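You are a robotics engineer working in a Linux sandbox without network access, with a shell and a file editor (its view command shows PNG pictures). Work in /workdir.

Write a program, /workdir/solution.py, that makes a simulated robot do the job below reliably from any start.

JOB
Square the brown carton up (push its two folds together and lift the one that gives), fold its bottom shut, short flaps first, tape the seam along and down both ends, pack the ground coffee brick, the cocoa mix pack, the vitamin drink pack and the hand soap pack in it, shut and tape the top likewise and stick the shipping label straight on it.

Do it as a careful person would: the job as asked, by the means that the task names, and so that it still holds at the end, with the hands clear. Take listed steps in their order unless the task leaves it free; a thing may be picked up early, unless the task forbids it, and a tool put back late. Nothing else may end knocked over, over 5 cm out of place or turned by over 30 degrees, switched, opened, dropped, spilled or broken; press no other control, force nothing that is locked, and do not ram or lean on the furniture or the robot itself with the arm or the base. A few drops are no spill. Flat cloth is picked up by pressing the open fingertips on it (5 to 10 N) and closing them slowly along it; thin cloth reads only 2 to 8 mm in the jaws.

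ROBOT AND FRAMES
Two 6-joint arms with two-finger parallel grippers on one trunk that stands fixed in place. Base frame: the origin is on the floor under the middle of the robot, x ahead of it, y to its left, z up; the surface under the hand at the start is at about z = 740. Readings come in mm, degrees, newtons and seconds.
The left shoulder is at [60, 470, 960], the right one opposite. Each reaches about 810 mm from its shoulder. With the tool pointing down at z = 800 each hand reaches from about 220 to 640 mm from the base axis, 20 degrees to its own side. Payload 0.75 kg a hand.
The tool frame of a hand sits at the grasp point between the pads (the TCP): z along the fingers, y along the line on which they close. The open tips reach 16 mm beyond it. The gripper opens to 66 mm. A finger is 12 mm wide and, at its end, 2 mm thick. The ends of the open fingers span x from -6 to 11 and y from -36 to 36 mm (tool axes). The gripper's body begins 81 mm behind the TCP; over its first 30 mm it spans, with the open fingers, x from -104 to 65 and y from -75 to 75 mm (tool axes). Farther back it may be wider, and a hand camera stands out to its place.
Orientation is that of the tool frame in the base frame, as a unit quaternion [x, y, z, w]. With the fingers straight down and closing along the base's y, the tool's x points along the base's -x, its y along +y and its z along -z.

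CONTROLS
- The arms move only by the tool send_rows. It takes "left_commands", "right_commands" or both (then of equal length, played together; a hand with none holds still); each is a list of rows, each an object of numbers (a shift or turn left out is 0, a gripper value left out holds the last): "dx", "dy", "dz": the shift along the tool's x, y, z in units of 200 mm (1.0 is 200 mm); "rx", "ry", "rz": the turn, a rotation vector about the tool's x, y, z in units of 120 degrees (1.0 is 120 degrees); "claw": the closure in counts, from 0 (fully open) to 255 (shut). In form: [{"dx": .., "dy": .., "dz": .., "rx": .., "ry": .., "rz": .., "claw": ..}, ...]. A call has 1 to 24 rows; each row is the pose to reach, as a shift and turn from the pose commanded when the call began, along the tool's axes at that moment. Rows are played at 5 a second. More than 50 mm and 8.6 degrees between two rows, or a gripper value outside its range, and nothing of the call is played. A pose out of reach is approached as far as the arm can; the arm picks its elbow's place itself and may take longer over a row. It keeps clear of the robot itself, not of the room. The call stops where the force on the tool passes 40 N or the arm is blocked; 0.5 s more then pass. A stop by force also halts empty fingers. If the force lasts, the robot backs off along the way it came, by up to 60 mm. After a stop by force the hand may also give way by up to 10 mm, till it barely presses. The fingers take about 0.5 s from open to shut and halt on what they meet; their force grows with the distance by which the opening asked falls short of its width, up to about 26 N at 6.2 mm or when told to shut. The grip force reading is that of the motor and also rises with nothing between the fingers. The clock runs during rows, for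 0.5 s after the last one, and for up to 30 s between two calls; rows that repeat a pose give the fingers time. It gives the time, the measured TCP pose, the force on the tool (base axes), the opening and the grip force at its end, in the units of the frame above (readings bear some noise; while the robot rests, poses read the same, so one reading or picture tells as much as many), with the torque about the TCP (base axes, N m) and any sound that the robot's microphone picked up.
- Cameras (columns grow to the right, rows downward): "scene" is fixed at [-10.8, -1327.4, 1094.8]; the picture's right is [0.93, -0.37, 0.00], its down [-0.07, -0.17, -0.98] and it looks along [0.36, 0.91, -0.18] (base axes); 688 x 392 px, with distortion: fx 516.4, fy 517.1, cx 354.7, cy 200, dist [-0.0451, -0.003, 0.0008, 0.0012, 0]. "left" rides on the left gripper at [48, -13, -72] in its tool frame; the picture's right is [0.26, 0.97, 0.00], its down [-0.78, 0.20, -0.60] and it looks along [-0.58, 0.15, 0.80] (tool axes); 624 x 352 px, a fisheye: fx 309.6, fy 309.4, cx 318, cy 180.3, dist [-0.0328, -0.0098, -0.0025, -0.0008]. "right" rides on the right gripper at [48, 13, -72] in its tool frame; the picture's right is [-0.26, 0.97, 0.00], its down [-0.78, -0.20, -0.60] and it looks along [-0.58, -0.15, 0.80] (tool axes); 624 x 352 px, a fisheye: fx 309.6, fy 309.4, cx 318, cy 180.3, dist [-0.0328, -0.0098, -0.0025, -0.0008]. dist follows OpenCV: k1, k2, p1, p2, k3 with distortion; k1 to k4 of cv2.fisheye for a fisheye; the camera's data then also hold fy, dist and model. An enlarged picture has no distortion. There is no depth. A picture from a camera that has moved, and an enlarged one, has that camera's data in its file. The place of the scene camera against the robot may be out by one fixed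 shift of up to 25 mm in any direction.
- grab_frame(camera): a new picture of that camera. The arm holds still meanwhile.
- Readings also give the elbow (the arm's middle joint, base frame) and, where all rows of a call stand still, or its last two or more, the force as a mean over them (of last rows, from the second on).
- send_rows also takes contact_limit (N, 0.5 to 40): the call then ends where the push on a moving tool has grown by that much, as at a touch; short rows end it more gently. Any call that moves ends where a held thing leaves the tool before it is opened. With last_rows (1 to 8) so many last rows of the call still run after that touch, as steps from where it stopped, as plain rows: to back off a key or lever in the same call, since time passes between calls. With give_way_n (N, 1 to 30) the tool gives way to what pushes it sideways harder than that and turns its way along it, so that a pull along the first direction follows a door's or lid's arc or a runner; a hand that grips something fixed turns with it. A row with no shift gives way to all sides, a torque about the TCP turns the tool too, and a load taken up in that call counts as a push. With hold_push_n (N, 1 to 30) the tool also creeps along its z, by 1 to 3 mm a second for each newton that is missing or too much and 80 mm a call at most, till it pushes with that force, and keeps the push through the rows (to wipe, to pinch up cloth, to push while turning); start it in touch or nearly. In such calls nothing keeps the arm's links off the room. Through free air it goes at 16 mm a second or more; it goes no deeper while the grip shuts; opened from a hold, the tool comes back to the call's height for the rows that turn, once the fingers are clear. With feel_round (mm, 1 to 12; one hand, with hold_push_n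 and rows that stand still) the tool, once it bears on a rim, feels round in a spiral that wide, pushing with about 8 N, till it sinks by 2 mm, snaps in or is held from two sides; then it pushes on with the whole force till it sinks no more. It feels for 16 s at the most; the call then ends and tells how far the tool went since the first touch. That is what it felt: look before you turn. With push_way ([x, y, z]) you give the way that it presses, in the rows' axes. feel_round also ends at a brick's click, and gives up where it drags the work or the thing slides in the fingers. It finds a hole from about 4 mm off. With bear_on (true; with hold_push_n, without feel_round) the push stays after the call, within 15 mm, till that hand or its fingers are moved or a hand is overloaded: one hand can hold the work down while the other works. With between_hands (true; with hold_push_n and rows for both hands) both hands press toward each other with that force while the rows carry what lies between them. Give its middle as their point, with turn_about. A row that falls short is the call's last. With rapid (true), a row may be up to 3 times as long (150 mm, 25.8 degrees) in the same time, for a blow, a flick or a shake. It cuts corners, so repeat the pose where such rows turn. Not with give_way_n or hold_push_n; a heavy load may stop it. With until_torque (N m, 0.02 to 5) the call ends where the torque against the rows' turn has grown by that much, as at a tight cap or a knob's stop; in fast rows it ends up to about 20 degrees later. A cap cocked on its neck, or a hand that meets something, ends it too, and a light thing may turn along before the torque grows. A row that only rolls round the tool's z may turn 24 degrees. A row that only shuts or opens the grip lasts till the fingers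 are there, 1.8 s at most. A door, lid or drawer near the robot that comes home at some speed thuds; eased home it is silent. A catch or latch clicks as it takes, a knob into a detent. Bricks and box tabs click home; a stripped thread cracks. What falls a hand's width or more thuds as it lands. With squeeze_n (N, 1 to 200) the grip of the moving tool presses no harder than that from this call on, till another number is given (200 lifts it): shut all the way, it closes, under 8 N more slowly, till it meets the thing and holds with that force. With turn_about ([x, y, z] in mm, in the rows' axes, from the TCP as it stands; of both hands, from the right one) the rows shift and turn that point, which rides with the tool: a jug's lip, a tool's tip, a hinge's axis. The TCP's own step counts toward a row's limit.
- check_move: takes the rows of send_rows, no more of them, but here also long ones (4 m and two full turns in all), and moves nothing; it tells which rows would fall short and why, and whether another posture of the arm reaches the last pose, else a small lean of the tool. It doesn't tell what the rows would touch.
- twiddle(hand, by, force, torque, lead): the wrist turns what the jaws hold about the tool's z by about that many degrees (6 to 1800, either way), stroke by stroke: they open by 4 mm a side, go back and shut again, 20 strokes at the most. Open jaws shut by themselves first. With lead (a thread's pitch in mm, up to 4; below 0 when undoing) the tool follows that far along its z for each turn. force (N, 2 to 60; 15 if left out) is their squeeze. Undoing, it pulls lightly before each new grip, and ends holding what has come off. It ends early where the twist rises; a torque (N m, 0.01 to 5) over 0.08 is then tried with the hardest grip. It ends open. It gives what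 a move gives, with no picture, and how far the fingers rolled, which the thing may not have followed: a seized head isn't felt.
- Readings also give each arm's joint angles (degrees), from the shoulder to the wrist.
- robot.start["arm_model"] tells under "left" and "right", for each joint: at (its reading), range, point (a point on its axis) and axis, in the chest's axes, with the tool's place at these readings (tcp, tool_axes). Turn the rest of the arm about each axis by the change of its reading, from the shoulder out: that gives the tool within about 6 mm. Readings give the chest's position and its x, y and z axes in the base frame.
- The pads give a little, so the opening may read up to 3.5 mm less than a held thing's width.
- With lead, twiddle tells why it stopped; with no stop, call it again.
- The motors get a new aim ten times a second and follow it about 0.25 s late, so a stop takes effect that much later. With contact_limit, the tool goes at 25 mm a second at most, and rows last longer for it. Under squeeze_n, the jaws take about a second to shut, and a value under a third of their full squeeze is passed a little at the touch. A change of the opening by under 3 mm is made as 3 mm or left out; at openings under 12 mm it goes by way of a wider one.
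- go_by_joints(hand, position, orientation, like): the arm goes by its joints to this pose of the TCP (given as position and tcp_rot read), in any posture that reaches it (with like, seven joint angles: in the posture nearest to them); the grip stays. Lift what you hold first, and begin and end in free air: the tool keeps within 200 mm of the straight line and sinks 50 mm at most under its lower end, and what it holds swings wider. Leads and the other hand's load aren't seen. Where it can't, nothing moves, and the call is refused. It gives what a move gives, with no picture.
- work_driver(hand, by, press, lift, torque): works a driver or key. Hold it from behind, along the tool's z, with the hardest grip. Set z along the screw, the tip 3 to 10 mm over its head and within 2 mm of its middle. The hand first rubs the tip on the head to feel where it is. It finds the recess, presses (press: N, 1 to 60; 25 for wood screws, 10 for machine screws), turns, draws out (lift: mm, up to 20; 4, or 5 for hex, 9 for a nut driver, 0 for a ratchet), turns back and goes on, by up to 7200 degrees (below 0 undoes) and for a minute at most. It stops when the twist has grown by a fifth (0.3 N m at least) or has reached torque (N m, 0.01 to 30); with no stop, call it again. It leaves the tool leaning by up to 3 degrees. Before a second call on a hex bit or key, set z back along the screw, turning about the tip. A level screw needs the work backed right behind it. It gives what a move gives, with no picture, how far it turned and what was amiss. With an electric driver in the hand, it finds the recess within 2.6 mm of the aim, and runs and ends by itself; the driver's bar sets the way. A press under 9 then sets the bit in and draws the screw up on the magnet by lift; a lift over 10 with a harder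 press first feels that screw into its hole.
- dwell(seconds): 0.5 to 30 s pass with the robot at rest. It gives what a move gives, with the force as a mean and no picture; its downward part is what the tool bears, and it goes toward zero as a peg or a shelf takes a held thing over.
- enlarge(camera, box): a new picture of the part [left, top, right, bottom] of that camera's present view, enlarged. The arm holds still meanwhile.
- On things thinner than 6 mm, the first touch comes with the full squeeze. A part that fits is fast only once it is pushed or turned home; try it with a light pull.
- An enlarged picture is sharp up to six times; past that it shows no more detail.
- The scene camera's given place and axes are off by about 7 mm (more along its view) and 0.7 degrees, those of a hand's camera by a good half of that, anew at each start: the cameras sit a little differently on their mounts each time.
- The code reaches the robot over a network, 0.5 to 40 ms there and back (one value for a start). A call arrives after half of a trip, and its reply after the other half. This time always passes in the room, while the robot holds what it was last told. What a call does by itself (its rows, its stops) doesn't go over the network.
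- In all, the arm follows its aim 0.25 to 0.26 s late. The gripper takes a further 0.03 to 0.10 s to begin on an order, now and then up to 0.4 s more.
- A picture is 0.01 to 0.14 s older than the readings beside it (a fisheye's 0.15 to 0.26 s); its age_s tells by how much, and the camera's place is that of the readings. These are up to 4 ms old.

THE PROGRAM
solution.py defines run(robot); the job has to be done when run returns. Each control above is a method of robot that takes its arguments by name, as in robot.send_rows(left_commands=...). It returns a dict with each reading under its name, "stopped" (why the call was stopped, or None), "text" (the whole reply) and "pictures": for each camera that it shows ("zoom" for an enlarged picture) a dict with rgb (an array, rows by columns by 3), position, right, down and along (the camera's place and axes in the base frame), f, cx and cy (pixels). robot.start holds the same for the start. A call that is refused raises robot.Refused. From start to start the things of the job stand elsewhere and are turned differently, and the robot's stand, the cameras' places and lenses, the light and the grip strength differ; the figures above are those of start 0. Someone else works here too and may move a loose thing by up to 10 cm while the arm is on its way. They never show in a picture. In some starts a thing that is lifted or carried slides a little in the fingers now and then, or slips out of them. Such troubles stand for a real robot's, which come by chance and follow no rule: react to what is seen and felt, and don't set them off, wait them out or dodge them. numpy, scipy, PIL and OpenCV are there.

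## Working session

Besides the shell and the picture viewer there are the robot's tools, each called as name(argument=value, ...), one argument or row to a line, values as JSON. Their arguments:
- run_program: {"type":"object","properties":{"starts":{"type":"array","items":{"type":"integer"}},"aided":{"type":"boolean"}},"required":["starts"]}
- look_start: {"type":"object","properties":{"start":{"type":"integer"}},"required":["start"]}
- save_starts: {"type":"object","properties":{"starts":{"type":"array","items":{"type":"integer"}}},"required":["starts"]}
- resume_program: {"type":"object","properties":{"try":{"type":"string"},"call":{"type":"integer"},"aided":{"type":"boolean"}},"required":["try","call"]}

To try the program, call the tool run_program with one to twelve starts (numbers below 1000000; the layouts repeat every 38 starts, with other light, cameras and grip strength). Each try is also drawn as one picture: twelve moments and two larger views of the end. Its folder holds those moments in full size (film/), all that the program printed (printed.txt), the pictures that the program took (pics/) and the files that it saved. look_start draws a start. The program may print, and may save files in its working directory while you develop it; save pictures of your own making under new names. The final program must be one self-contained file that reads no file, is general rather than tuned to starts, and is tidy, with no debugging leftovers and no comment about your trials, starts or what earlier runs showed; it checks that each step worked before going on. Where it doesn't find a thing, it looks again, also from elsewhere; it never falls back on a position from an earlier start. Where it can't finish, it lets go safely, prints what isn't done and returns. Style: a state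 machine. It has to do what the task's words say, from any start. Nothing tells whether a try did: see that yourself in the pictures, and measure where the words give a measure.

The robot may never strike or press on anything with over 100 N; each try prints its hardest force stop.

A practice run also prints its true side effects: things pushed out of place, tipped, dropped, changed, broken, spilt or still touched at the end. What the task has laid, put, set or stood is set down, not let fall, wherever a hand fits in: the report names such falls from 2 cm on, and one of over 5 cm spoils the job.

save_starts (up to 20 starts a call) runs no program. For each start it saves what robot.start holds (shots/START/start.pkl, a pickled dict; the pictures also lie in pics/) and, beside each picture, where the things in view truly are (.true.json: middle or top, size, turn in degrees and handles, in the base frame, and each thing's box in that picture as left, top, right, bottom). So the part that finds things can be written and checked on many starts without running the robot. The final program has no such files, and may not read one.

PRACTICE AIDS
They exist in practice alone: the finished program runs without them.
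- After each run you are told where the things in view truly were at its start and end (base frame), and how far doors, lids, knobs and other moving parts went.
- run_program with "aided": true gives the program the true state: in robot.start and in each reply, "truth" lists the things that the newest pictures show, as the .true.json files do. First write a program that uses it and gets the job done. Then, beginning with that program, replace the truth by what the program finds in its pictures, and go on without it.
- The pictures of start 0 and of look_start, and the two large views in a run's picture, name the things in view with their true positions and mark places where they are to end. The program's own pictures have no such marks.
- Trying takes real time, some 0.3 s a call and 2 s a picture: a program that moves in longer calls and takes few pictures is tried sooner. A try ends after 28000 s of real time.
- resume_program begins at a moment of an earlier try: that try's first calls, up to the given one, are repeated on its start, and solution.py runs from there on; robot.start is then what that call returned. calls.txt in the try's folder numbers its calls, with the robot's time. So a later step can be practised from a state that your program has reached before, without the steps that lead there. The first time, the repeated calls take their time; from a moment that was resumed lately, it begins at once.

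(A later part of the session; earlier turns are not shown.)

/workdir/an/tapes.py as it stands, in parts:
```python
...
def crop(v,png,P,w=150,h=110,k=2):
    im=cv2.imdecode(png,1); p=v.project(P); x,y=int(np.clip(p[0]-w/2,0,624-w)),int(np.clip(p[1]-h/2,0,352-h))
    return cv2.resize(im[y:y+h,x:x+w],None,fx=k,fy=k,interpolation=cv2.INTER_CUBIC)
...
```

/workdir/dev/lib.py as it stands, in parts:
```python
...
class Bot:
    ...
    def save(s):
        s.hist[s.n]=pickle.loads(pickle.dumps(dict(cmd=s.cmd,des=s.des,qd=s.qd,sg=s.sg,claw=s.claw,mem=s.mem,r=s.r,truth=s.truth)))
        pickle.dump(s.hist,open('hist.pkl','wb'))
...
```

run_program(
  starts=[38,39,40,41],
)

```text
start 38: the program ran to its end; ended at 1395 s after 814 calls; force stops 0; side effects: none; picture: runs/115_start38/film.png
truly, at the start (base frame, mm): brown carton middle [420.0, -235.0, 742.0], turned -90.0 degrees; ground coffee brick middle [357.0, -82.0, 760.0], turned -180.0 degrees; brown carton inside top [375.0, -235.0, 818.0], turned -90.0 degrees; cocoa mix pack middle [340.0, 152.0, 758.0], turned -61.0 degrees; vitamin drink pack middle [445.0, -30.0, 755.0], turned -90.0 degrees; hand soap pack middle [308.0, 38.0, 755.0], turned -145.0 degrees; shipping label middle [545.0, 0.0, 815.0], turned -90.0 degrees; brown carton back top flap middle [509.0, -385.0, 751.0], turned to 0.0 degrees (shut 90.0, open 0.0); brown carton back wall middle [420.0, -385.0, 751.0], turned to 178.0 degrees (shut 90.0, open 0.0); brown carton front top flap middle [509.0, -235.0, 742.0], turned to 0.0 degrees (shut 90.0, open 0.0); brown carton left top flap middle [505.0, -200.0, 748.0], turned to 0.0 degrees (shut 90.0, open 0.0); brown carton left wall middle [420.0, -200.0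, 748.0], turned to 2.0 degrees (shut 90.0, open 0.0); brown carton back bottom flap middle [331.0, -385.0, 751.0], turned to 0.0 degrees (shut 90.0, open 0.0); brown carton right bottom flap middle [335.0, -420.0, 744.0], turned to -0.0 degrees (shut 90.0, open 0.0); brown carton front bottom flap middle [331.0, -235.0, 742.0], turned to 0.0 degrees (shut 90.0, open 0.0); brown carton left bottom flap middle [335.0, -200.0, 748.0], turned to 0.0 degrees (shut 90.0, open 0.0)
truly, at the end (base frame, mm): brown carton middle [402.0, -93.0, 792.0], turned -21.0 degrees; shipping label middle [395.0, -130.0, 845.0], turned -111.0 degrees; brown carton back top flap middle [366.0, -203.0, 843.0], turned to 90.0 degrees (shut 90.0, open 0.0); brown carton right top flap middle [445.0, -194.0, 839.0], turned to 90.0 degrees (shut 90.0, open 0.0); brown carton back wall middle [352.0, -238.0, 792.0], turned to 92.5 degrees (shut 90.0, open 0.0); brown carton right wall middle [481.0, -206.0, 792.0], turned to 87.5 degrees (shut 90.0, open 0.0); brown carton front top flap middle [388.0, -128.0, 843.0], turned to 90.3 degrees (shut 90.0, open 0.0); brown carton left top flap middle [309.0, -138.0, 839.0], turned to 90.0 degrees (shut 90.0, open 0.0); red tape gun middle [438.0, -625.0, 769.0], turned 10.0 degrees; brown carton left wall middle [273.0, -125.0, 792.0], turned to 87.5 degrees (shut 90.0, open 0.0); brown carton front bottom flap middle [388.0, -128.0, 742.0], turned to 90.0 degrees (shut 90.0, open 0.0)
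truly, parts that move: brown carton back top flap turns from 90 (shut) to 0 (open) degrees: 0 at the start, -63.4 to 90.5 on the way, 90 at the end; brown carton back wall turns from 90 (shut) to 0 (open) degrees: 178 at the start, 45 to 178 on the way, 92.5 at the end; brown carton front top flap turns from 90 (shut) to 0 (open) degrees: 0 at the start, -62.6 to 90.3 on the way, 90.3 at the end; brown carton left top flap turns from 90 (shut) to 0 (open) degrees: 0 at the start, 0 to 129.6 on the way, 90 at the end; brown carton left wall turns from 90 (shut) to 0 (open) degrees: 2 at the start, 2 to 135 on the way, 87.5 at the end; brown carton back bottom flap turns from 90 (shut) to 0 (open) degrees: 0 at the start, -66.1 to 90.7 on the way, 90 at the end; brown carton right bottom flap turns from 90 (shut) to 0 (open) degrees: -0 at the start, -0 to 132.1 on the way, 89.7 at the end; brown carton front bottom flap turns from 90 (shut) to 0 (open) degrees: 0 at the start, -66.5 to 90.3 on the way, 90 at the end
MAKE_ROOM: stopped in row 6 (left hand): the held thing left the tool; the commanded pose is now the measured one
The job is done.

start 39: the program ran to its end; ended at 1495 s after 862 calls; force stops 0; side effects: none; picture: runs/115_start39/film.png
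truly, at the start (base frame, mm): brown carton middle [376.0, -158.0, 742.0], turned -96.0 degrees; ground coffee brick middle [384.0, 50.0, 760.0], turned -168.0 degrees; brown carton inside top [331.0, -153.0, 818.0], turned -96.0 degrees; cocoa mix pack middle [295.0, 154.0, 758.0], turned 106.0 degrees; vitamin drink pack middle [415.0, 155.0, 755.0], turned 139.0 degrees; hand soap pack middle [520.0, 242.0, 755.0], turned 55.0 degrees; shipping label middle [534.0, 83.0, 815.0], turned -103.0 degrees; brown carton left bottom flap middle [295.0, -114.0, 748.0], turned to 0.0 degrees (shut 90.0, open 0.0); brown carton front bottom flap middle [287.0, -148.0, 742.0], turned to 0.0 degrees (shut 90.0, open 0.0); label feeder middle [560.0, 78.0, 777.0], turned -103.0 degrees; brown carton left wall middle [379.0, -123.0, 748.0], turned to 2.0 degrees (shut 90.0, open 0.0); brown carton left top flap middle [464.0, -132.0, 748.0], turned to 0.0 degrees (shut 90.0, open 0.0); brown carton back bottom flap middle [272.0, -298.0, 751.0], turned to 0.0 degrees (shut 90.0, open 0.0); brown carton front top flap middle [464.0, -167.0, 742.0], turned to 0.0 degrees (shut 90.0, open 0.0); brown carton back wall middle [360.0, -307.0, 751.0], turned to 178.0 degrees (shut 90.0, open 0.0); brown carton back top flap middle [448.0, -316.0, 751.0], turned to 0.0 degrees (shut 90.0, open 0.0)
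truly, at the end (base frame, mm): brown carton middle [393.0, 14.0, 792.0], turned -17.0 degrees; shipping label middle [388.0, -24.0, 845.0], turned -107.0 degrees; red tape gun middle [521.0, -565.0, 769.0], turned 0.0 degrees; brown carton back top flap middle [366.0, -98.0, 843.0], turned to 90.0 degrees (shut 90.0, open 0.0); brown carton back wall middle [355.0, -135.0, 792.0], turned to 92.4 degrees (shut 90.0, open 0.0); brown carton right top flap middle [444.0, -83.0, 839.0], turned to 90.0 degrees (shut 90.0, open 0.0); brown carton right wall middle [481.0, -93.0, 792.0], turned to 87.6 degrees (shut 90.0, open 0.0); brown carton front top flap middle [382.0, -23.0, 843.0], turned to 90.3 degrees (shut 90.0, open 0.0); brown carton left top flap middle [304.0, -38.0, 839.0], turned to 90.0 degrees (shut 90.0, open 0.0); brown carton back bottom flap middle [366.0, -98.0, 742.0], turned to 90.0 degrees (shut 90.0, open 0.0)
truly, parts that move: brown carton left bottom flap turns from 90 (shut) to 0 (open) degrees: 0 at the start, 0 to 131.7 on the way, 89.7 at the end; brown carton front bottom flap turns from 90 (shut) to 0 (open) degrees: 0 at the start, -66.7 to 90.3 on the way, 90 at the end; brown carton left wall turns from 90 (shut) to 0 (open) degrees: 2 at the start, 2 to 135 on the way, 87.6 at the end; brown carton left top flap turns from 90 (shut) to 0 (open) degrees: 0 at the start, 0 to 134.3 on the way, 90 at the end; brown carton back bottom flap turns from 90 (shut) to 0 (open) degrees: 0 at the start, -66.3 to 90.8 on the way, 90 at the end; brown carton front top flap turns from 90 (shut) to 0 (open) degrees: 0 at the start, -67.5 to 90.3 on the way, 90.3 at the end; brown carton back wall turns from 90 (shut) to 0 (open) degrees: 178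 at the start, 45 to 178 on the way, 92.4 at the end; brown carton back top flap turns from 90 (shut) to 0 (open) degrees: 0 at the start, -67.9 to 90.5 on the way, 90 at the end
TAPE_SEAM: the gun has slid in the jaws
The job is done.

start 40: the program ran to its end; ended at 1895 s after 1091 calls; force stops 0; side effects: none; picture: runs/115_start40/film.png
truly, at the start (base frame, mm): brown carton middle [406.0, -326.0, 742.0], turned -102.0 degrees; ground coffee brick middle [336.0, -91.0, 760.0], turned 156.0 degrees; brown carton inside top [363.0, -316.0, 818.0], turned -102.0 degrees; cocoa mix pack middle [331.0, 96.0, 758.0], turned -79.0 degrees; vitamin drink pack middle [446.0, -118.0, 755.0], turned -96.0 degrees; hand soap pack middle [454.0, 99.0, 755.0], turned -102.0 degrees; shipping label middle [537.0, -42.0, 815.0], turned -95.0 degrees; brown carton left wall middle [414.0, -291.0, 748.0], turned to 2.0 degrees (shut 90.0, open 0.0); brown carton back wall middle [375.0, -472.0, 751.0], turned to 178.0 degrees (shut 90.0, open 0.0); brown carton front top flap middle [493.0, -345.0, 742.0], turned to 0.0 degrees (shut 90.0, open 0.0); brown carton left top flap middle [497.0, -309.0, 748.0], turned to 0.0 degrees (shut 90.0, open 0.0); brown carton back top flap middle [461.0, -491.0, 751.0], turned to 0.0 degrees (shut 90.0, open 0.0); brown carton front bottom flap middle [320.0, -307.0, 742.0], turned to 0.0 degrees (shut 90.0, open 0.0); brown carton left bottom flap middle [331.0, -273.0, 748.0], turned to 0.0 degrees (shut 90.0, open 0.0); label feeder middle [563.0, -44.0, 777.0], turned -95.0 degrees; brown carton right wall middle [367.0, -507.0, 744.0], turned to 2.0 degrees (shut 90.0, open 0.0)
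truly, at the end (base frame, mm): brown carton middle [389.0, -112.0, 792.0], turned -18.0 degrees; shipping label middle [383.0, -150.0, 845.0], turned -108.0 degrees; brown carton back top flap middle [358.0, -223.0, 843.0], turned to 89.9 degrees (shut 90.0, open 0.0); brown carton right top flap middle [438.0, -209.0, 839.0], turned to 90.0 degrees (shut 90.0, open 0.0); brown carton back wall middle [346.0, -260.0, 792.0], turned to 91.6 degrees (shut 90.0, open 0.0); brown carton right wall middle [474.0, -220.0, 792.0], turned to 88.4 degrees (shut 90.0, open 0.0); brown carton front top flap middle [378.0, -148.0, 843.0], turned to 90.3 degrees (shut 90.0, open 0.0); brown carton left top flap middle [298.0, -162.0, 839.0], turned to 90.0 degrees (shut 90.0, open 0.0); carton leaflet middle [697.0, -427.0, 873.0], turned -86.0 degrees; brown carton back bottom flap middle [358.0, -223.0, 742.0], turned to 90.0 degrees (shut 90.0, open 0.0); brown carton left wall middle [261.0, -152.0, 792.0], turned to 88.4 degrees (shut 90.0, open 0.0); brown carton front bottom flap middle [378.0, -148.0, 742.0], turned to 90.0 degrees (shut 90.0, open 0.0); red tape gun middle [389.0, -716.0, 769.0], turned -9.0 degrees
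truly, parts that move: brown carton left wall turns from 90 (shut) to 0 (open) degrees: 2 at the start, 2 to 135 on the way, 88.4 at the end; brown carton back wall turns from 90 (shut) to 0 (open) degrees: 178 at the start, 45 to 178 on the way, 91.6 at the end; brown carton front top flap turns from 90 (shut) to 0 (open) degrees: 0 at the start, -63.7 to 90.3 on the way, 90.3 at the end; brown carton left top flap turns from 90 (shut) to 0 (open) degrees: 0 at the start, 0 to 133.4 on the way, 90 at the end; brown carton back top flap turns from 90 (shut) to 0 (open) degrees: 0 at the start, -63.6 to 90.5 on the way, 89.9 at the end; brown carton front bottom flap turns from 90 (shut) to 0 (open) degrees: 0 at the start, -65.5 to 90.3 on the way, 90 at the end; brown carton left bottom flap turns from 90 (shut) to 0 (open) degrees: 0 at the start, 0 to 133.2 on the way, 89.7 at the end; brown carton right wall turns from 90 (shut) to 0 (open) degrees: 2 at the start, 2 to 135 on the way, 88.4 at the end
The tape has a gap at the near end
The tape has a gap at the near end
The tape has a gap at the near end
Not done: taping the top

start 41: the program ran to its end; ended at 1515 s after 883 calls; force stops 0; side effects: none; picture: runs/115_start41/film.png
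truly, at the start (base frame, mm): brown carton middle [420.0, -185.0, 742.0], turned -90.0 degrees; ground coffee brick middle [315.0, 70.0, 760.0], turned 140.0 degrees; brown carton inside top [375.0, -185.0, 818.0], turned -90.0 degrees; cocoa mix pack middle [320.0, 167.0, 758.0], turned -4.0 degrees; vitamin drink pack middle [447.0, -21.0, 755.0], turned -7.0 degrees; hand soap pack middle [457.0, 192.0, 755.0], turned -129.0 degrees; shipping label middle [545.0, 50.0, 815.0], turned -90.0 degrees; brown carton left bottom flap middle [335.0, -150.0, 748.0], turned to 0.0 degrees (shut 90.0, open 0.0); brown carton front bottom flap middle [331.0, -185.0, 742.0], turned to 0.0 degrees (shut 90.0, open 0.0); brown carton left wall middle [420.0, -150.0, 748.0], turned to 2.0 degrees (shut 90.0, open 0.0); label feeder middle [571.0, 50.0, 777.0], turned -90.0 degrees; brown carton back bottom flap middle [331.0, -335.0, 751.0], turned to 0.0 degrees (shut 90.0, open 0.0); brown carton back wall middle [420.0, -335.0, 751.0], turned to 178.0 degrees (shut 90.0, open 0.0); brown carton left top flap middle [505.0, -150.0, 748.0], turned to 0.0 degrees (shut 90.0, open 0.0); brown carton right bottom flap middle [335.0, -370.0, 744.0], turned to -0.0 degrees (shut 90.0, open 0.0); brown carton front top flap middle [509.0, -185.0, 742.0], turned to 0.0 degrees (shut 90.0, open 0.0)
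truly, at the end (base frame, mm): brown carton middle [401.0, -63.0, 792.0], turned -18.0 degrees; shipping label middle [395.0, -99.0, 845.0], turned -108.0 degrees; brown carton back top flap middle [371.0, -174.0, 843.0], turned to 90.0 degrees (shut 90.0, open 0.0); brown carton right top flap middle [450.0, -161.0, 839.0], turned to 90.0 degrees (shut 90.0, open 0.0); brown carton back wall middle [359.0, -210.0, 792.0], turned to 92.3 degrees (shut 90.0, open 0.0); red tape gun middle [437.0, -576.0, 769.0], turned 9.0 degrees; brown carton right wall middle [486.0, -172.0, 792.0], turned to 87.7 degrees (shut 90.0, open 0.0); brown carton front top flap middle [389.0, -99.0, 843.0], turned to 90.3 degrees (shut 90.0, open 0.0); brown carton left top flap middle [310.0, -112.0, 839.0], turned to 90.0 degrees (shut 90.0, open 0.0); brown carton back bottom flap middle [371.0, -174.0, 742.0], turned to 90.0 degrees (shut 90.0, open 0.0); brown carton left wall middle [274.0, -102.0, 792.0], turned to 87.7 degrees (shut 90.0, open 0.0); brown carton front bottom flap middle [389.0, -99.0, 742.0], turned to 90.0 degrees (shut 90.0, open 0.0)
truly, parts that move: brown carton left bottom flap turns from 90 (shut) to 0 (open) degrees: 0 at the start, 0 to 138.1 on the way, 89.7 at the end; brown carton front bottom flap turns from 90 (shut) to 0 (open) degrees: 0 at the start, -68.3 to 90.3 on the way, 90 at the end; brown carton left wall turns from 90 (shut) to 0 (open) degrees: 2 at the start, 2 to 135.1 on the way, 87.7 at the end; brown carton back bottom flap turns from 90 (shut) to 0 (open) degrees: 0 at the start, -67.4 to 90.8 on the way, 90 at the end; brown carton back wall turns from 90 (shut) to 0 (open) degrees: 178 at the start, 45 to 178 on the way,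 92.3 at the end; brown carton left top flap turns from 90 (shut) to 0 (open) degrees: 0 at the start, 0 to 135.5 on the way, 90 at the end; brown carton right bottom flap turns from 90 (shut) to 0 (open) degrees: -0 at the start, -0 to 137.1 on the way, 89.7 at the end; brown carton front top flap turns from 90 (shut) to 0 (open) degrees: 0 at the start, -64.4 to 90.3 on the way, 90.3 at the end
TAPE_SEAM: the gun has slid in the jaws
STICK_LABEL: the left arm is not where it was sent
The job is done.
```

```bash
cd /workdir && cp solution.py old/fallback_115.py && ls runs/115_start40 runs/115_start40/film && ls runs/115_start40/pics | wc -l && tail -60 runs/115_start40/calls.txt | cut -c1-140 | head -20; sed -n '/^def tape_shows/,/^def [a-z]/p' src/d_sight.py; sed -n '/def tape_gaps/,/^    def [a-z]/p' src/f_job.py; sed -n '/^def handle_slide/,/^def [a-z]/p' src/d_sight.py
```

```text
runs/115_start40:
calls.txt
film
film.png
pics
printed.txt
solution.py

runs/115_start40/film:
00_0s.png
01_50s.png
02_108s.png
03_189s.png
04_292s.png
05_468s.png
06_644s.png
07_889s.png
08_1100s.png
09_1356s.png
10_1587s.png
11_1895s.png
386
1032 1800.9 s send_rows
1033 1802.4 s send_rows
1034 1803.5 s send_rows
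1035 1806.3 s send_rows
1036 1807.3 s dwell
1037 1807.3 s grab_frame
1038 1808.7 s send_rows
1039 1809.7 s dwell
1040 1809.7 s grab_frame
1041 1812.1 s send_rows
1042 1815.2 s send_rows
1043 1816.2 s dwell
1044 1816.2 s grab_frame
1045 1820.6 s send_rows
1046 1821.7 s send_rows
1047 1823.2 s send_rows
1048 1824.5 s send_rows
1049 1828.9 s send_rows
1050 1831.0 s send_rows
1051 1833.0 s send_rows
def tape_shows(view, points, across):
    """Whether both halves of the tape show at each of these points of its track: in another colour than the card, or glossy."""
    gains = []
    for side in (-1, 1):
        logs = np.log(4 + sample(view.rgb, view.project(points[:, None] + side * np.outer((9, 15, 38, 44, 50), across))))
        change = logs[:, :2] - np.median(logs[:, 2:], 1, keepdims=True)
        shade = np.minimum(change.mean(2, keepdims=True), 0)
        gains.append(np.linalg.norm(change - shade, axis=2).max(1))
    print("   gains", np.round(np.min(gains, 0) * 100).astype(int)) #DEV
    return np.min(gains, 0) > 0.09


def slit_darkness(carton, views):
    def tape_gaps(self):
        """The stretches of the tape's track on which the right camera finds a gap, also from a second side."""
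        carton, gaps = self.carton, []
        far, near = ([(end, 0, z) for z in (-10, -27, -43)] for end in (114, -114))
        stretches = {"far end": (far, ((80, 120), [-190], (40, 90, 140)), ((60, 110), [-120], (170, 220))),
                     "near end": (near, ((-90, -140), [-170], (90, 140, 190)), ((-80, -130), (-40, 40), (200, 250))),
                     "seam": ([(along, 0, 2) for along in range(-99, 100, 18)],
                              ((-60, 0), (-100, -160), [300]), ((-150, 120), (0, -60), [260]))}
        for name, (track, *viewpoints) in stretches.items():
            mouth, shown = carton.mouth(), np.zeros(len(track), bool)
            face = np.concatenate([at(mouth, np.add(track, (0, aside, 0))) for aside in (-55, 0, 55)])
            for offsets in viewpoints:
                self.gaze(RIGHT, face, [mouth[:3, :3] @ offset for offset in itertools.product(*offsets)])
                views, twin = self.look(RIGHT), carton.changed(carton.values)
                self.measure(twin, views, plain=0.15)
                shown |= tape_shows(views[0], at(twin.mouth(), track), mouth[:3, 1])
                if shown.all():
                    break
            else:
                gaps.append(name)
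        return gaps

    def look_inside(self):
def handle_slide(view):
    """How far the held gun has slid toward its head, and toward the fingertips: by its red handle's end and width."""
    place, red = view.arm.tool() @ inv(GUN_GRIP), view.tint("red") * (view.rgb[..., 0] - view.rgb[..., 1])
    eye, (x, y, _) = at(inv(place), view.eye()), GUN_GRIP[:3, 3]

    def red_among(points):
        profile = sample(red, view.project(at(place, points)))
        return points[profile > max(20, 0.4 * profile.max())]

    across = [red_among(vec(x + step, y, 8) + np.outer(np.arange(-22, 22, 0.25), Y)) for step in (-9, -6, -3)]
    scale = 22 / max(np.median([np.ptp(line[:, 1]) if len(line) else 0 for line in across]), 13)
    end = red_among(vec(x, y - 8, 8) + np.outer(np.arange(0, 45, 0.5), X))[:, 0].max(initial=x)
    return eye[0] + scale * (end - eye[0]) + 165, (scale - 1) * (eye[2] - 8)


def tape_shows(view, points, across):
```

View /workdir/runs/115_start40/film.png

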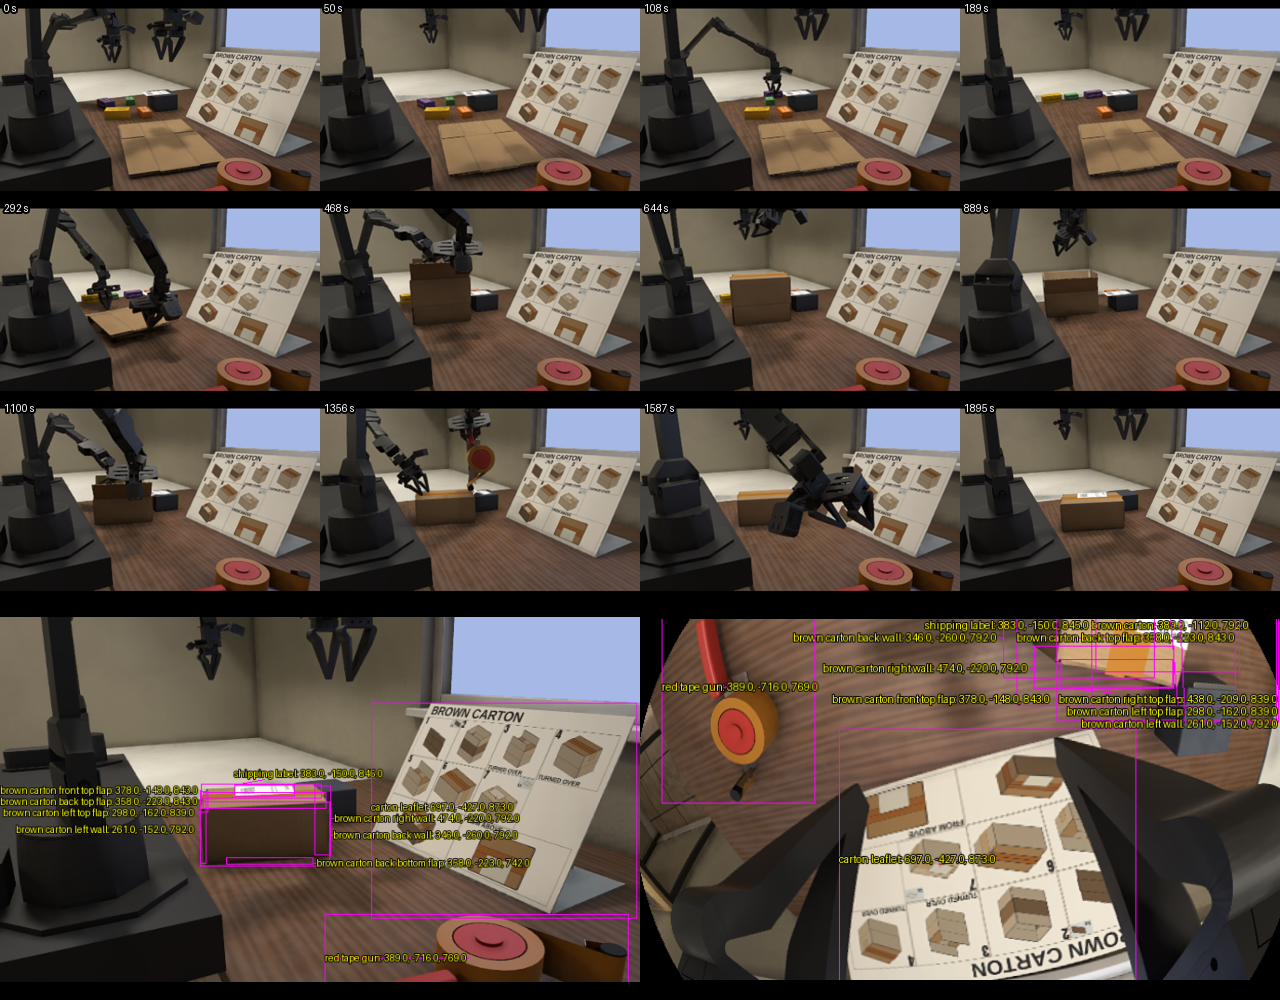

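```bash
cd /workdir && ls runs/115_start40/pics | grep png | tail -75 | tr '\n' ' '; grep -n grab_frame runs/115_start40/calls.txt | tail -60 | awk '{print $1,$2}' | tr '\n' ';' | cut -c1-1500; cat sh.sh; cat sheet.py
```

```text
585_right.png 589_left.png 596_right.png 599_right.png 603_left.png 614_right.png 617_right.png 620_right.png 624_right.png 627_right.png 641_right.png 644_right.png 655_right.png 658_right.png 668_right.png 671_right.png 696_right.png 699_right.png 702_right.png 705_right.png 712_right.png 714_left.png 719_right.png 722_left.png 725_left.png 733_left.png 756_right.png 768_right.png 771_right.png 774_right.png 777_right.png 780_right.png 783_right.png 787_right.png 794_right.png 797_right.png 800_right.png 803_right.png 810_right.png 812_left.png 817_right.png 820_left.png 824_left.png 831_left.png 835_left.png 856_right.png 867_right.png 871_right.png 874_right.png 877_right.png 880_right.png 883_right.png 886_right.png 893_right.png 896_right.png 899_right.png 902_right.png 910_right.png 912_left.png 917_right.png 920_left.png 924_left.png 932_left.png 953_right.png 965_right.png 968_right.png 971_right.png 974_right.png 977_right.png 980_right.png 983_right.png 990_right.png 993_right.png 996_right.png 999_right.png 755:755 1325.2;760:760 1339.7;763:763 1341.5;767:767 1344.2;774:774 1355.0;777:777 1357.0;798:798 1401.0;809:809 1424.9;812:812 1431.9;815:815 1434.7;818:818 1440.3;821:821 1445.3;824:824 1449.1;827:827 1452.3;834:834 1465.7;837:837 1468.1;840:840 1474.5;843:843 1478.0;851:851 1488.5;853:853 1489.5;858:858 1503.9;861:861 1505.8;864:864 1508.0;872:872 1519.4;893:893 1564.1;904:904 1588.0;907:907 1595.1;910:910 1597.9;913:913 1603.4;916:916 1608.5;919:919 1612.1;922:922 1615.2;929:929 1628.6;932:932 1631.1;935:935 1637.5;938:938 1640.9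;945:945 1650.3;947:947 1651.4;952:952 1665.8;955:955 1667.6;958:958 1669.8;967:967 1682.2;987:987 1726.2;998:998 1750.7;1001:1001 1757.7;1004:1004 1760.5;1007:1007 1766.0;1010:1010 1771.1;1013:1013 1775.0;1016:1016 1778.1;1019:1019 1782.0;1022:1022 1784.4;1026:1026 1791.1;1037:1037 1807.3;1040:1040 1809.7;1044:1044 1816.2;1053:1053 1834.0;1084:1084 1884.4;1087:1087 1887.0;1090:1090 1889.9;
#!/bin/bash
# usage: sh.sh [number of runs] [grep -v pattern] : newest runs' prints
for n in $(ls /workdir/runs | cut -d_ -f1 | sort -u | tail -${1:-1}); do
for d in /workdir/runs/${n}_*; do echo "== $(basename $d)"; cat $d/out.txt $d/printed.txt | grep -Ev "${2:-^$}|^  File|^    [a-z^~]|^    +[~^]" | cut -c1-170; done; done
import sys
from PIL import Image, ImageDraw
def sheet(fs,out,cols=3,scale=1.0,label=True):
    ims=[Image.open(f).convert('RGB') for f in fs]
    ims=[i.resize((int(i.width*scale),int(i.height*scale)),Image.LANCZOS) if scale!=1 else i for i in ims]
    w=max(i.width for i in ims);h=max(i.height for i in ims)
    rows=(len(ims)+cols-1)//cols
    S=Image.new('RGB',(w*cols,h*rows))
    for k,(i,f) in enumerate(zip(ims,fs)):
        if label: ImageDraw.Draw(i).text((3,3),'/'.join(f.split('/')[-3:]),fill=(0,255,0))
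        S.paste(i,((k%cols)*w,(k//cols)*h))
    S.save(out)
if __name__=='__main__':
    sheet(sys.argv[4:],sys.argv[1],int(sys.argv[2]),float(sys.argv[3]))
```

```bash
cd /workdir && ls runs/115_start40/pics | sort -n | grep png | awk -F_ '$1>540 && $1<=830' | tr '\n' ' '; echo; grep -E "grab_frame" runs/115_start40/calls.txt | wc -l; sed -n 1,6p runs/115_start40/calls.txt; cd runs/115_start40/pics; python3 /workdir/sheet.py /workdir/pics/s.png 3 0.75 774_right.png 777_right.png 780_right.png 783_right.png 877_right.png 880_right.png 974_right.png 977_right.png 980_right.png
```

```text
541_right.png 544_right.png 548_right.png 553_left.png 561_right.png 564_right.png 569_left.png 579_right.png 582_right.png 585_right.png 589_left.png 596_right.png 599_right.png 603_left.png 614_right.png 617_right.png 620_right.png 624_right.png 627_right.png 641_right.png 644_right.png 655_right.png 658_right.png 668_right.png 671_right.png 696_right.png 699_right.png 702_right.png 705_right.png 712_right.png 714_left.png 719_right.png 722_left.png 725_left.png 733_left.png 756_right.png 768_right.png 771_right.png 774_right.png 777_right.png 780_right.png 783_right.png 787_right.png 794_right.png 797_right.png 800_right.png 803_right.png 810_right.png 812_left.png 817_right.png 820_left.png 824_left.png 
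190
1 0.8 s go_by_joints
2 1.6 s go_by_joints
3 6.9 s send_rows
4 7.9 s dwell
5 7.9 s grab_frame
6 8.0 s grab_frame
```

View /workdir/pics/s.png

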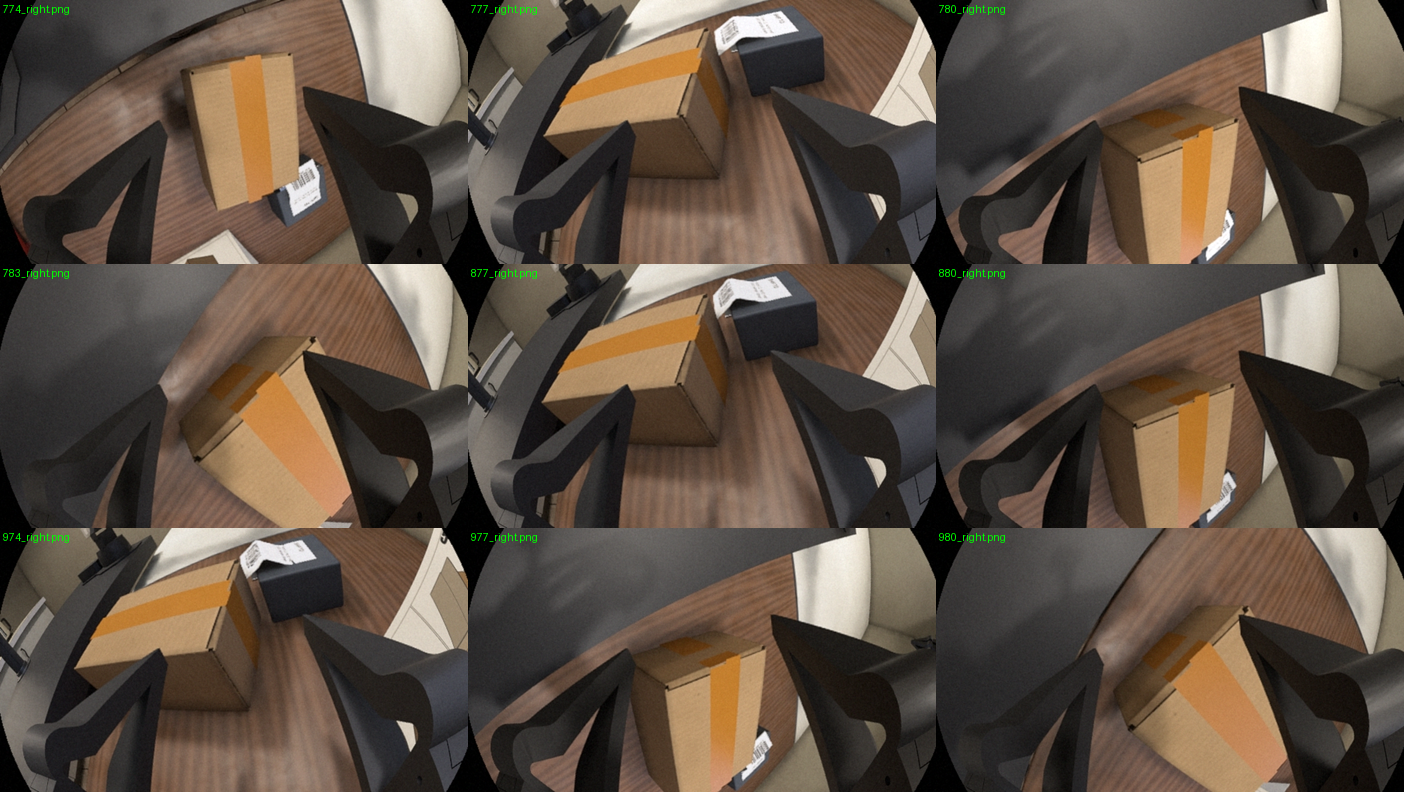

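```bash
cd /workdir/runs/115_start40/pics; python3 - <<'EOF'
from PIL import Image, ImageDraw
items=[('780',(210,110,420,230)),('783',(230,90,440,230)),('880',(210,110,420,230)),('883',(230,90,440,230)),('977',(210,110,420,230)),('980',(230,90,440,230))]
S=Image.new('RGB',(630*2,420*3//1))
for k,(n,b) in enumerate(items):
    im=Image.open(n+'_right.png').crop(b); im=im.resize((im.width*3,im.height*3),Image.LANCZOS).point(lambda v:min(255,int(v*1.5))); ImageDraw.Draw(im).text((3,3),n,fill=(0,255,0)); S.paste(im,((k%2)*630,(k//2)*420))
S.save('/workdir/pics/s.png')
EOF
```

```text
(no output)
```

View /workdir/pics/s.png

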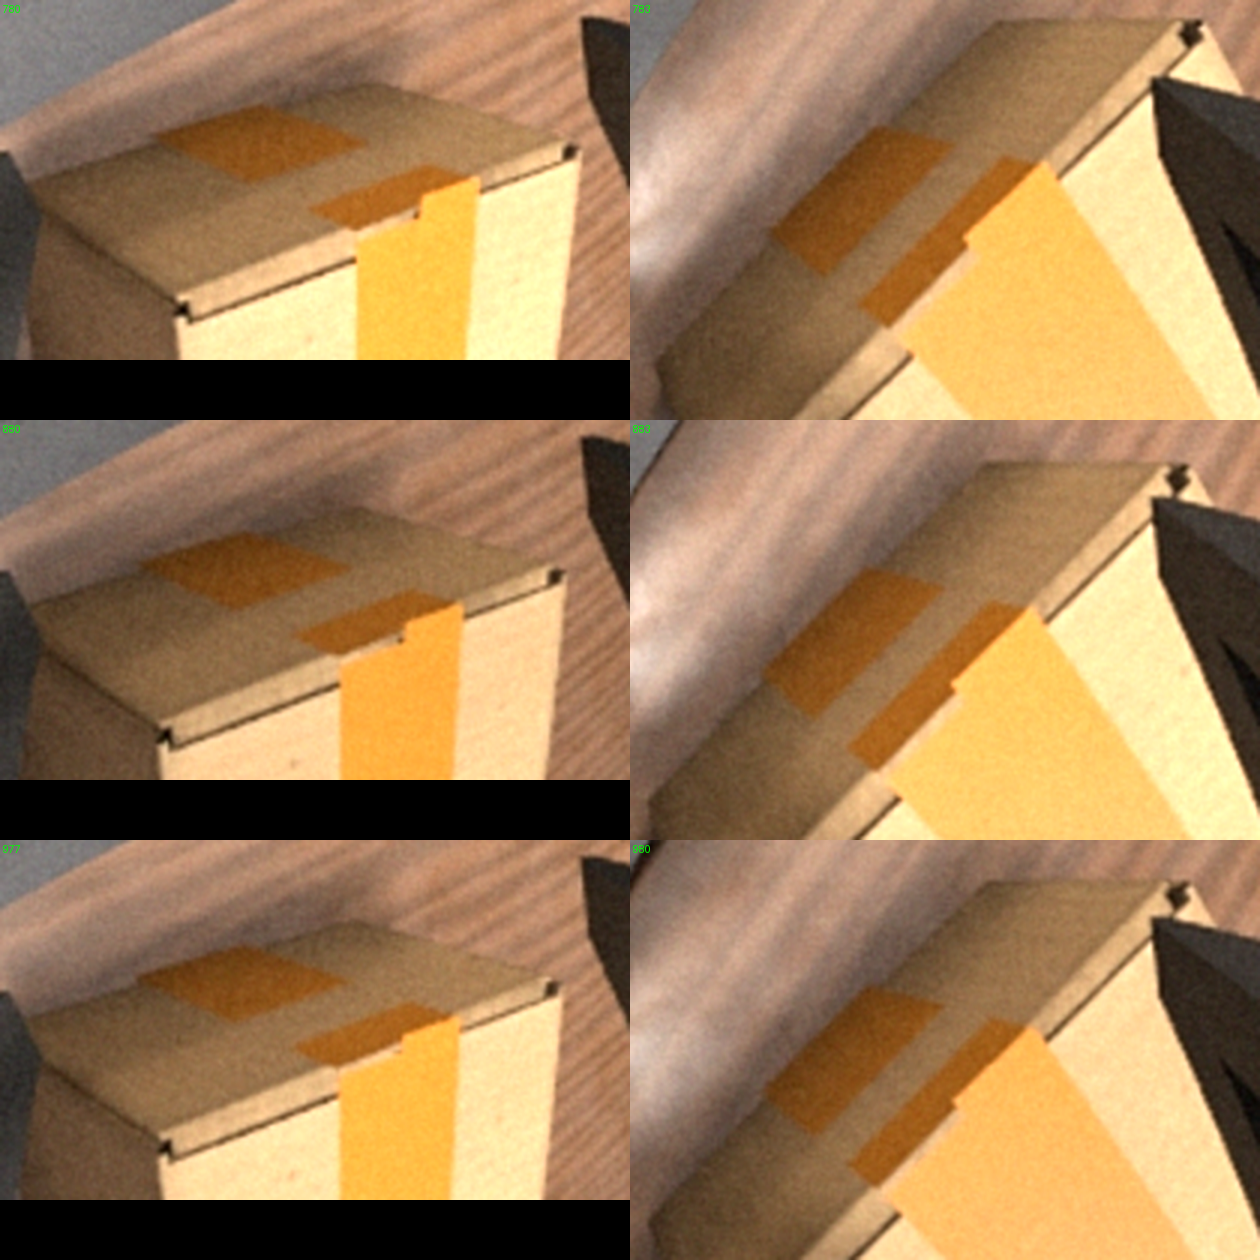

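```bash
cd /workdir && cat src/c_rig.py
```

```text
# ---------------------------------------------------------------------------------------------
# The arms
# ---------------------------------------------------------------------------------------------

STIFFNESS = vec(2.8, 4.5, 4.3, 0.9, 1.45, 0.25)     # N m for a degree
FRICTION = vec(0.17, 0.38, 0.29, 0.12, 0.22, 0.17)  # degrees by which a joint trails its command
LOADED_FRICTION = vec(0, 1.68, 0.69, 0, 0, 0)       # and how much more for each metre of the wrist's lever
SAG = np.array([[0, 1.21, 0, 0, 0, 0],              # degrees for each metre of the lever of elbow, wrist and TCP
                [0, 1.43, 1.23, 0, 0, 0],
                [0, 1.08, 0, 2.6, 1.35, 0]])
ROW_LENGTH, ROW_TURN, ROW_JOINT_TURN, ROWS_PER_CALL = 49.0, 8.5, 10.0, 24
SWEEP = vec(8, 8, 6, 3, 4, 2)                       # about how many mm the hand moves for a degree
ROOM = 24.0                                         # kept between a travelling hand and all else
TRUNK = [box(np.eye(4), (-400, -70), span(1600), (TABLE, 1500))] + \
        [box(pose(shoulder), span(150), span(150), (-150, 70)) for shoulder in SHOULDER.values()]


class Stopped(Trouble):
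    """The robot ended a move early."""


def tool_pose(side, q, errors):
    """The true tool pose; errors: six joint offsets, the shoulder's shift, the camera's shift and turn."""
    return shift(forward(side, q + errors[:6]), errors[6:9])


def camera_pose(side, q, errors):
    return tool_pose(side, q, errors) @ nominal_mount(side) @ pose(errors[9:12], turn_matrix(errors[12:15]))


class Arm:
    """What is known of one arm: its readings, its errors and what it was last told."""

    def __init__(self, side, reply):
        self.side = side
        self.errors = np.zeros(15)
        self.trim = np.zeros(6)     # added to the joint goals so that the arm comes to rest on them
        self.drift = np.zeros(6)    # the way each joint last turned, -1 to 1
        self.forces = []            # (force, point of the tool) that the arm is to exert
        self.held = None            # what it carries
        self.opening = OPEN
        self.card = (0.22, 0.32)    # the carton's colour in this hand's camera
        self.read(reply)
        self.rest_here()

    def read(self, reply):
        side = self.side
        self.reported = pose(reply[side + "_position"], Rotation.from_quat(reply[side + "_tcp_rot"]).as_matrix())
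        q = np.delete(np.array(reply[side + "_joint angles"], float), 2)
        J = np.radians(jacobian(side, q)[:3])
        miss = self.reported[:3, 3] - forward(side, q)[:3, 3]
        self.q = q + np.clip(J.T @ np.linalg.solve(J @ J.T + np.eye(3), miss), -0.1, 0.1)
        self.force = np.array(reply.get(side + "_mean force", reply[side + "_wrist_force"]), float)
        self.width = reply[side + "_grip_width"]

    def rest_here(self):
        """Takes the present pose for the commanded one, as the robot does after a stop."""
        self.commanded = self.reported
        self.goal_q = self.q.copy()
        self.aimed_q = self.goal_q + self.trim

    def tool(self, q=None):
        return tool_pose(self.side, self.q if q is None else q, self.errors)

    def goal(self):
        return self.tool(self.goal_q)

    def lag(self):
        return self.tool()[:3, 3] - self.goal()[:3, 3]

    def astray(self):
        return np.abs(self.q - self.goal_q).max() > 45 or np.greater(gap_between(self.tool(), self.goal()), (90, 25)).any()

    def exert(self, force=None, point=(0, 0, 0)):
        self.forces = [] if force is None else [(force, point)]

    def grasps(self, thing):
        return thing.grasp[0] < self.width < thing.grasp[1]

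    def postures(self, M):
        return [q - self.errors[:6] for q in inverse(self.side, shift(M, -self.errors[6:9]))]

    def follow(self, poses, q):
        """The joint angles for a row of poses, each as near as can be to those before."""
        track = []
        for M in poses:
            options = [q + wrap(option - q) for option in self.postures(M)]
            if not options:
                raise Trouble(f"the {self.side} arm cannot reach {M[:3, 3].round()}")
            q = min(options, key=lambda option: np.abs(option - q).sum())
            if joint_margin(q) < 2:
                raise Trouble(f"the {self.side} arm meets a joint's limit at {M[:3, 3].round()}")
            track.append(q)
        return track

    def command(self, q):
        """The pose to command so that the soft joints come to q and exert the wanted forces."""
        aimed = q + self.trim
        self.drift = np.clip(self.drift + (aimed - self.aimed_q) / 0.12, -1, 1)
        self.goal_q, self.aimed_q = q, aimed
        M, joints, axes = links(self.side, q + self.errors[:6])

        def torques(force, place):
            return (np.cross(place - joints, force) * axes).sum(1) / 1000

        levers = np.array([torques(Z, place) for place in (joints[2], joints[3], M[:3, 3])])
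        loads = [(held.thing.weight * Z, at(held.in_tool(), held.thing.centre)) for held in [self.held] if held]
        bends = (SAG * levers).sum(0) + sum(torques(force, at(M, point)) / STIFFNESS for force, point in self.forces + loads)
        return forward(self.side, aimed + bends + self.drift * (FRICTION + LOADED_FRICTION * np.abs(levers[1])))

    def posture_for(self, way):
        """The best joint angles to begin a way with, and how awkward the way is; None if it cannot be gone."""
        poses, options = dense(way), []
        for q in self.postures(way[0]):
            try:
                track = np.array([q] + self.follow(poses, q))
            except Trouble:
                continue
            strains = (15 - min(joint_margin(q) for q in track), np.abs(np.diff(track, axis=0)).max() - 20,
                       max(reach(self.side, M) for M in poses) - 550, 16 - np.abs(track[:, 4]).min())
            options.append((np.abs(q - self.goal_q).sum() / 4 + np.maximum(strains, 0) @ (10, 3, 2, 6), q))
        return min(options, key=lambda option: option[0], default=None)

    def body(self, opening=None):
        """The boxes of the hand and of what it carries, in the tool's frame."""
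        carried = [(inv(self.tool()) @ place, half) for place, half in self.held.swept_boxes()] if self.held else []
        return hand_boxes(np.eye(4), self.opening if opening is None else opening) + carried

    def forearm(self, q):
        return links(self.side, q + self.errors[:6])[1][2:4] + self.errors[6:9]

    def own_boxes(self):
        return hand_boxes(self.tool(), self.opening) + [rod(*self.forearm(self.q), 38)]

    def boxes(self):
        return self.own_boxes() + (self.held.boxes() if self.held else [])

    def route(self, goal, obstacles, opening=None):
        """Postures that lead to the goal with room to spare; only near its ends may a route pass closer."""
        start, points = self.goal_q, skin(self.body(opening) + self.body(), 25)

        def room(q):
            forearm = np.linspace(*self.forearm(q), 8)
            return min(clearance(at(self.tool(q), points), obstacles + TRUNK, 40), clearance(forearm, obstacles, 80) - 40)

        def raised(q, height):
            options = self.postures(shift(self.tool(q), height * Z))
            return min(options, key=lambda option: np.abs(option - q).sum(), default=q - height / 8 * np.eye(6)[1])

        def shortfall(corners, bearable):
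            track = np.concatenate([np.linspace(a, b, 2 + int(np.abs(b - a) @ SWEEP / 30))
                                    for a, b in zip(corners, corners[1:])])
            worst = 0
            for q in track[rng.permutation(len(track))]:
                wanted = min([ROOM] + [gap - 3 + np.abs(q - end) @ SWEEP / 8 for end, gap in ends])
                worst = max(worst, wanted - room(q) if joint_margin(q) > 2 else 1e3)
                if worst >= bearable:
                    break
            return worst

        rng, ends = np.random.default_rng(1), [(q, room(q)) for q in (start, goal)]
        routes = [[]] + [[raised(start, a), raised(goal, b)] for a in (0, 60, 140, 240) for b in (0, 60, 140, 240)]
        for _ in range(60):
            via = start + (goal - start) * rng.random(6) + rng.normal((0, -20, -5, 0, 0, 0), (18, 15, 20, 25, 25, 25))
            routes.append([raised(start, rng.uniform(0, 150)), via, raised(goal, rng.uniform(0, 150))])
        routes.sort(key=lambda vias: (np.abs(np.diff([start] + vias + [goal], axis=0)) @ SWEEP).sum())
        best, least = None, ROOM / 2
        for vias in routes:
            missing = shortfall([start] + vias + [goal], least)
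            if missing < least:
                best, least = vias + [goal], missing
            if least == 0:
                break
        if best is None:
            raise Trouble(f"the {self.side} arm has no free way to {self.tool(goal)[:3, 3].round()}")
        return best


def other(side):
    return RIGHT if side == LEFT else LEFT


def listed(poses):
    return poses if isinstance(poses, list) else [poses]


class Rig:
    """Moves the two arms in true base coordinates."""

    def __init__(self, robot):
        self.robot = robot
        self.arms = {side: Arm(side, robot.start) for side in SIDES}
        self.heard = []

    def __getitem__(self, side):
        return self.arms[side]

    def call(self, name, **arguments):
        try:
            reply = getattr(self.robot, name)(**arguments)
        except self.robot.Refused as refusal:
            raise Trouble(f"{name} was refused: {refusal}") from refusal
        if "left_position" in reply:
            for arm in self.arms.values():
                arm.read(reply)
        self.heard += [line for line in reply["text"].split("\n") if line.startswith("heard")]
        return reply

    def wake(self, side):
        """A short move by joints, after which the commanded pose is known."""
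        arm = self[side]
        M = shift(arm.reported, 10 * Z)
        arm.trim[:] = 0
        arm.rest_here()
        self.call("go_by_joints", hand=side, position=M[:3, 3].tolist(), like=np.insert(arm.q, 2, 0).tolist(),
                  orientation=Rotation.from_matrix(M[:3, :3]).as_quat().tolist())
        arm.rest_here()
        arm.commanded = M

    def play(self, tracks, openings=None, **options):
        """Plays joint goals, one a row. An opening is one value or a list with one for each row."""
        count = max(len(track) for track in tracks.values())
        steps = {side: [] for side in tracks}
        last = {side: self[side].commanded for side in tracks}
        row, short = 0, False
        while row < count or short:
            short = False
            for side, track in tracks.items():
                M = self[side].command(track[min(row, len(track) - 1)])
                length, turn = gap_between(last[side], M)
                excess = max(length / ROW_LENGTH, turn / ROW_TURN)
                if excess > 1:
                    M, short = between(last[side], M, [1 / excess])[0], True
                wanted = listed((openings or {}).get(side, [None]))
                steps[side].append((M, wanted[min(row, len(wanted) - 1)]))
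                last[side] = M
            row += 1
        for first in range(0, row, ROWS_PER_CALL):
            self.send({side: steps[side][first:first + ROWS_PER_CALL] for side in tracks}, options)
        for side in tracks:
            if self[side].astray():
                self.wake(side)
                raise Stopped(f"the {side} arm is not where it was sent")

    def send(self, steps, options):
        commands = {}
        for side, poses in steps.items():
            arm, rows = self[side], []
            for M, opening in poses:
                D = inv(arm.commanded) @ M
                row = dict(zip(("dx", "dy", "dz", "rx", "ry", "rz"),
                               np.r_[D[:3, 3] / 200, turn_vector(D[:3, :3]) / 120].tolist()))
                if opening is not None:
                    arm.opening = float(np.clip(opening, SHUT, OPEN))
                    row["claw"] = 255 * (1 - arm.opening / OPEN)
                rows.append(row)
            commands[side + "_commands"] = rows
        reply = self.call("send_rows", **commands, **options)
        for side, poses in steps.items():
            self[side].commanded = poses[-1][0]
            if reply["stopped"]:
                self[side].rest_here()
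        if reply["stopped"]:
            raise Stopped(reply["stopped"])

    def move(self, ways, step=30, turn=6.5, openings=None, **options):
        """Straight lines through the poses of each side, by step mm and turn degrees a row at most."""
        ways = {side: listed(way) for side, way in ways.items()}
        tracks = {side: [self[side].goal_q] for side in ways}
        for leg in range(max(len(way) for way in ways.values())):
            ends = {side: (self[side].tool(tracks[side][-1]), way[min(leg, len(way) - 1)]) for side, way in ways.items()}
            gaps = np.array([gap_between(*pair) for pair in ends.values()])
            count = max(1, math.ceil((gaps / (step, turn)).max() - 1e-3))
            for _ in range(3):
                shares = np.arange(1, count + 1) / count
                legs = {side: self[side].follow(between(*ends[side], shares), tracks[side][-1]) for side in ways}
                fastest = max(np.abs(np.diff([tracks[side][-1]] + legs[side], axis=0)).max() for side in ways)
                if fastest < 1.5 * ROW_JOINT_TURN:
                    break
                count *= 2
            for side in ways:
                tracks[side] += legs[side]
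        self.play({side: track[1:] for side, track in tracks.items()}, openings, **options)

    def swing(self, routes, step=36, openings=None):
        """Straight lines in joint space through the postures of each side."""
        fine, rows = {}, {}
        for side, route in routes.items():
            corners = [self[side].goal_q] + list(route)
            fine[side] = np.concatenate([np.linspace(a, b, 25) for a, b in zip(corners, corners[1:])])
            tools = [self[side].tool(q) for q in fine[side]]
            costs = np.array([gap_between(A, B) for A, B in zip(tools, tools[1:])]) / (step, step / 5)
            joints = np.abs(np.diff(fine[side], axis=0)).max(1) / ROW_JOINT_TURN
            rows[side] = np.r_[0, np.cumsum(np.maximum(costs.max(1), joints) + 1e-9)]
        count = max(1, math.ceil(max(r[-1] for r in rows.values())))
        shares = np.arange(1, count + 1) / count
        self.play({side: list(np.column_stack([np.interp(shares * rows[side][-1], rows[side], joint)
                                               for joint in fine[side].T])) for side in routes}, openings)

    def travel(self, side, q, obstacles, opening=None, step=36):
        route = self[side].route(q, obstacles + self[other(side)].boxes(), opening)
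        self.swing({side: route}, step, None if opening is None else {side: opening})

    def stay(self, sides, rows=1, openings=None, **options):
        self.play({side: [self[side].goal_q] * rows for side in sides}, openings, **options)

    def grip(self, side, opening, rows=2, **options):
        self.stay([side], rows, {side: opening}, **options)

    def settle(self, *sides, within=1.8, along=None):
        """Trims the commands till the tools rest on their goals, or do so along one axis. For free hands."""
        weights = vec(1, 1, 1, 150, 150, 150)
        for _ in range(3 if along is None else 7):
            off = []
            for side in sides:
                arm = self[side]
                now, goal = arm.tool(), arm.goal()
                length, turn = gap_between(now, goal)
                miss = np.r_[-arm.lag(), np.radians(turn_vector(goal[:3, :3] @ now[:3, :3].T))]
                if along is not None:
                    length, turn, miss = abs(miss[:3] @ along), 0, np.r_[along * (miss[:3] @ along), 0, 0, 0]
                if length > within or turn > within / 1.5:
                    J = jacobian(side, arm.goal_q) * weights[:, None]
                    change = np.degrees(np.linalg.solve(J.T @ J + 30**2 * np.eye(6), J.T @ (miss * weights)))
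                    arm.trim = np.clip(arm.trim + 0.8 * change, -4, 4)
                    off.append(side)
            if not off:
                return
            self.stay(off)

    def picture(self, side):
        return self.call("grab_frame", camera=side)["pictures"][side]
```

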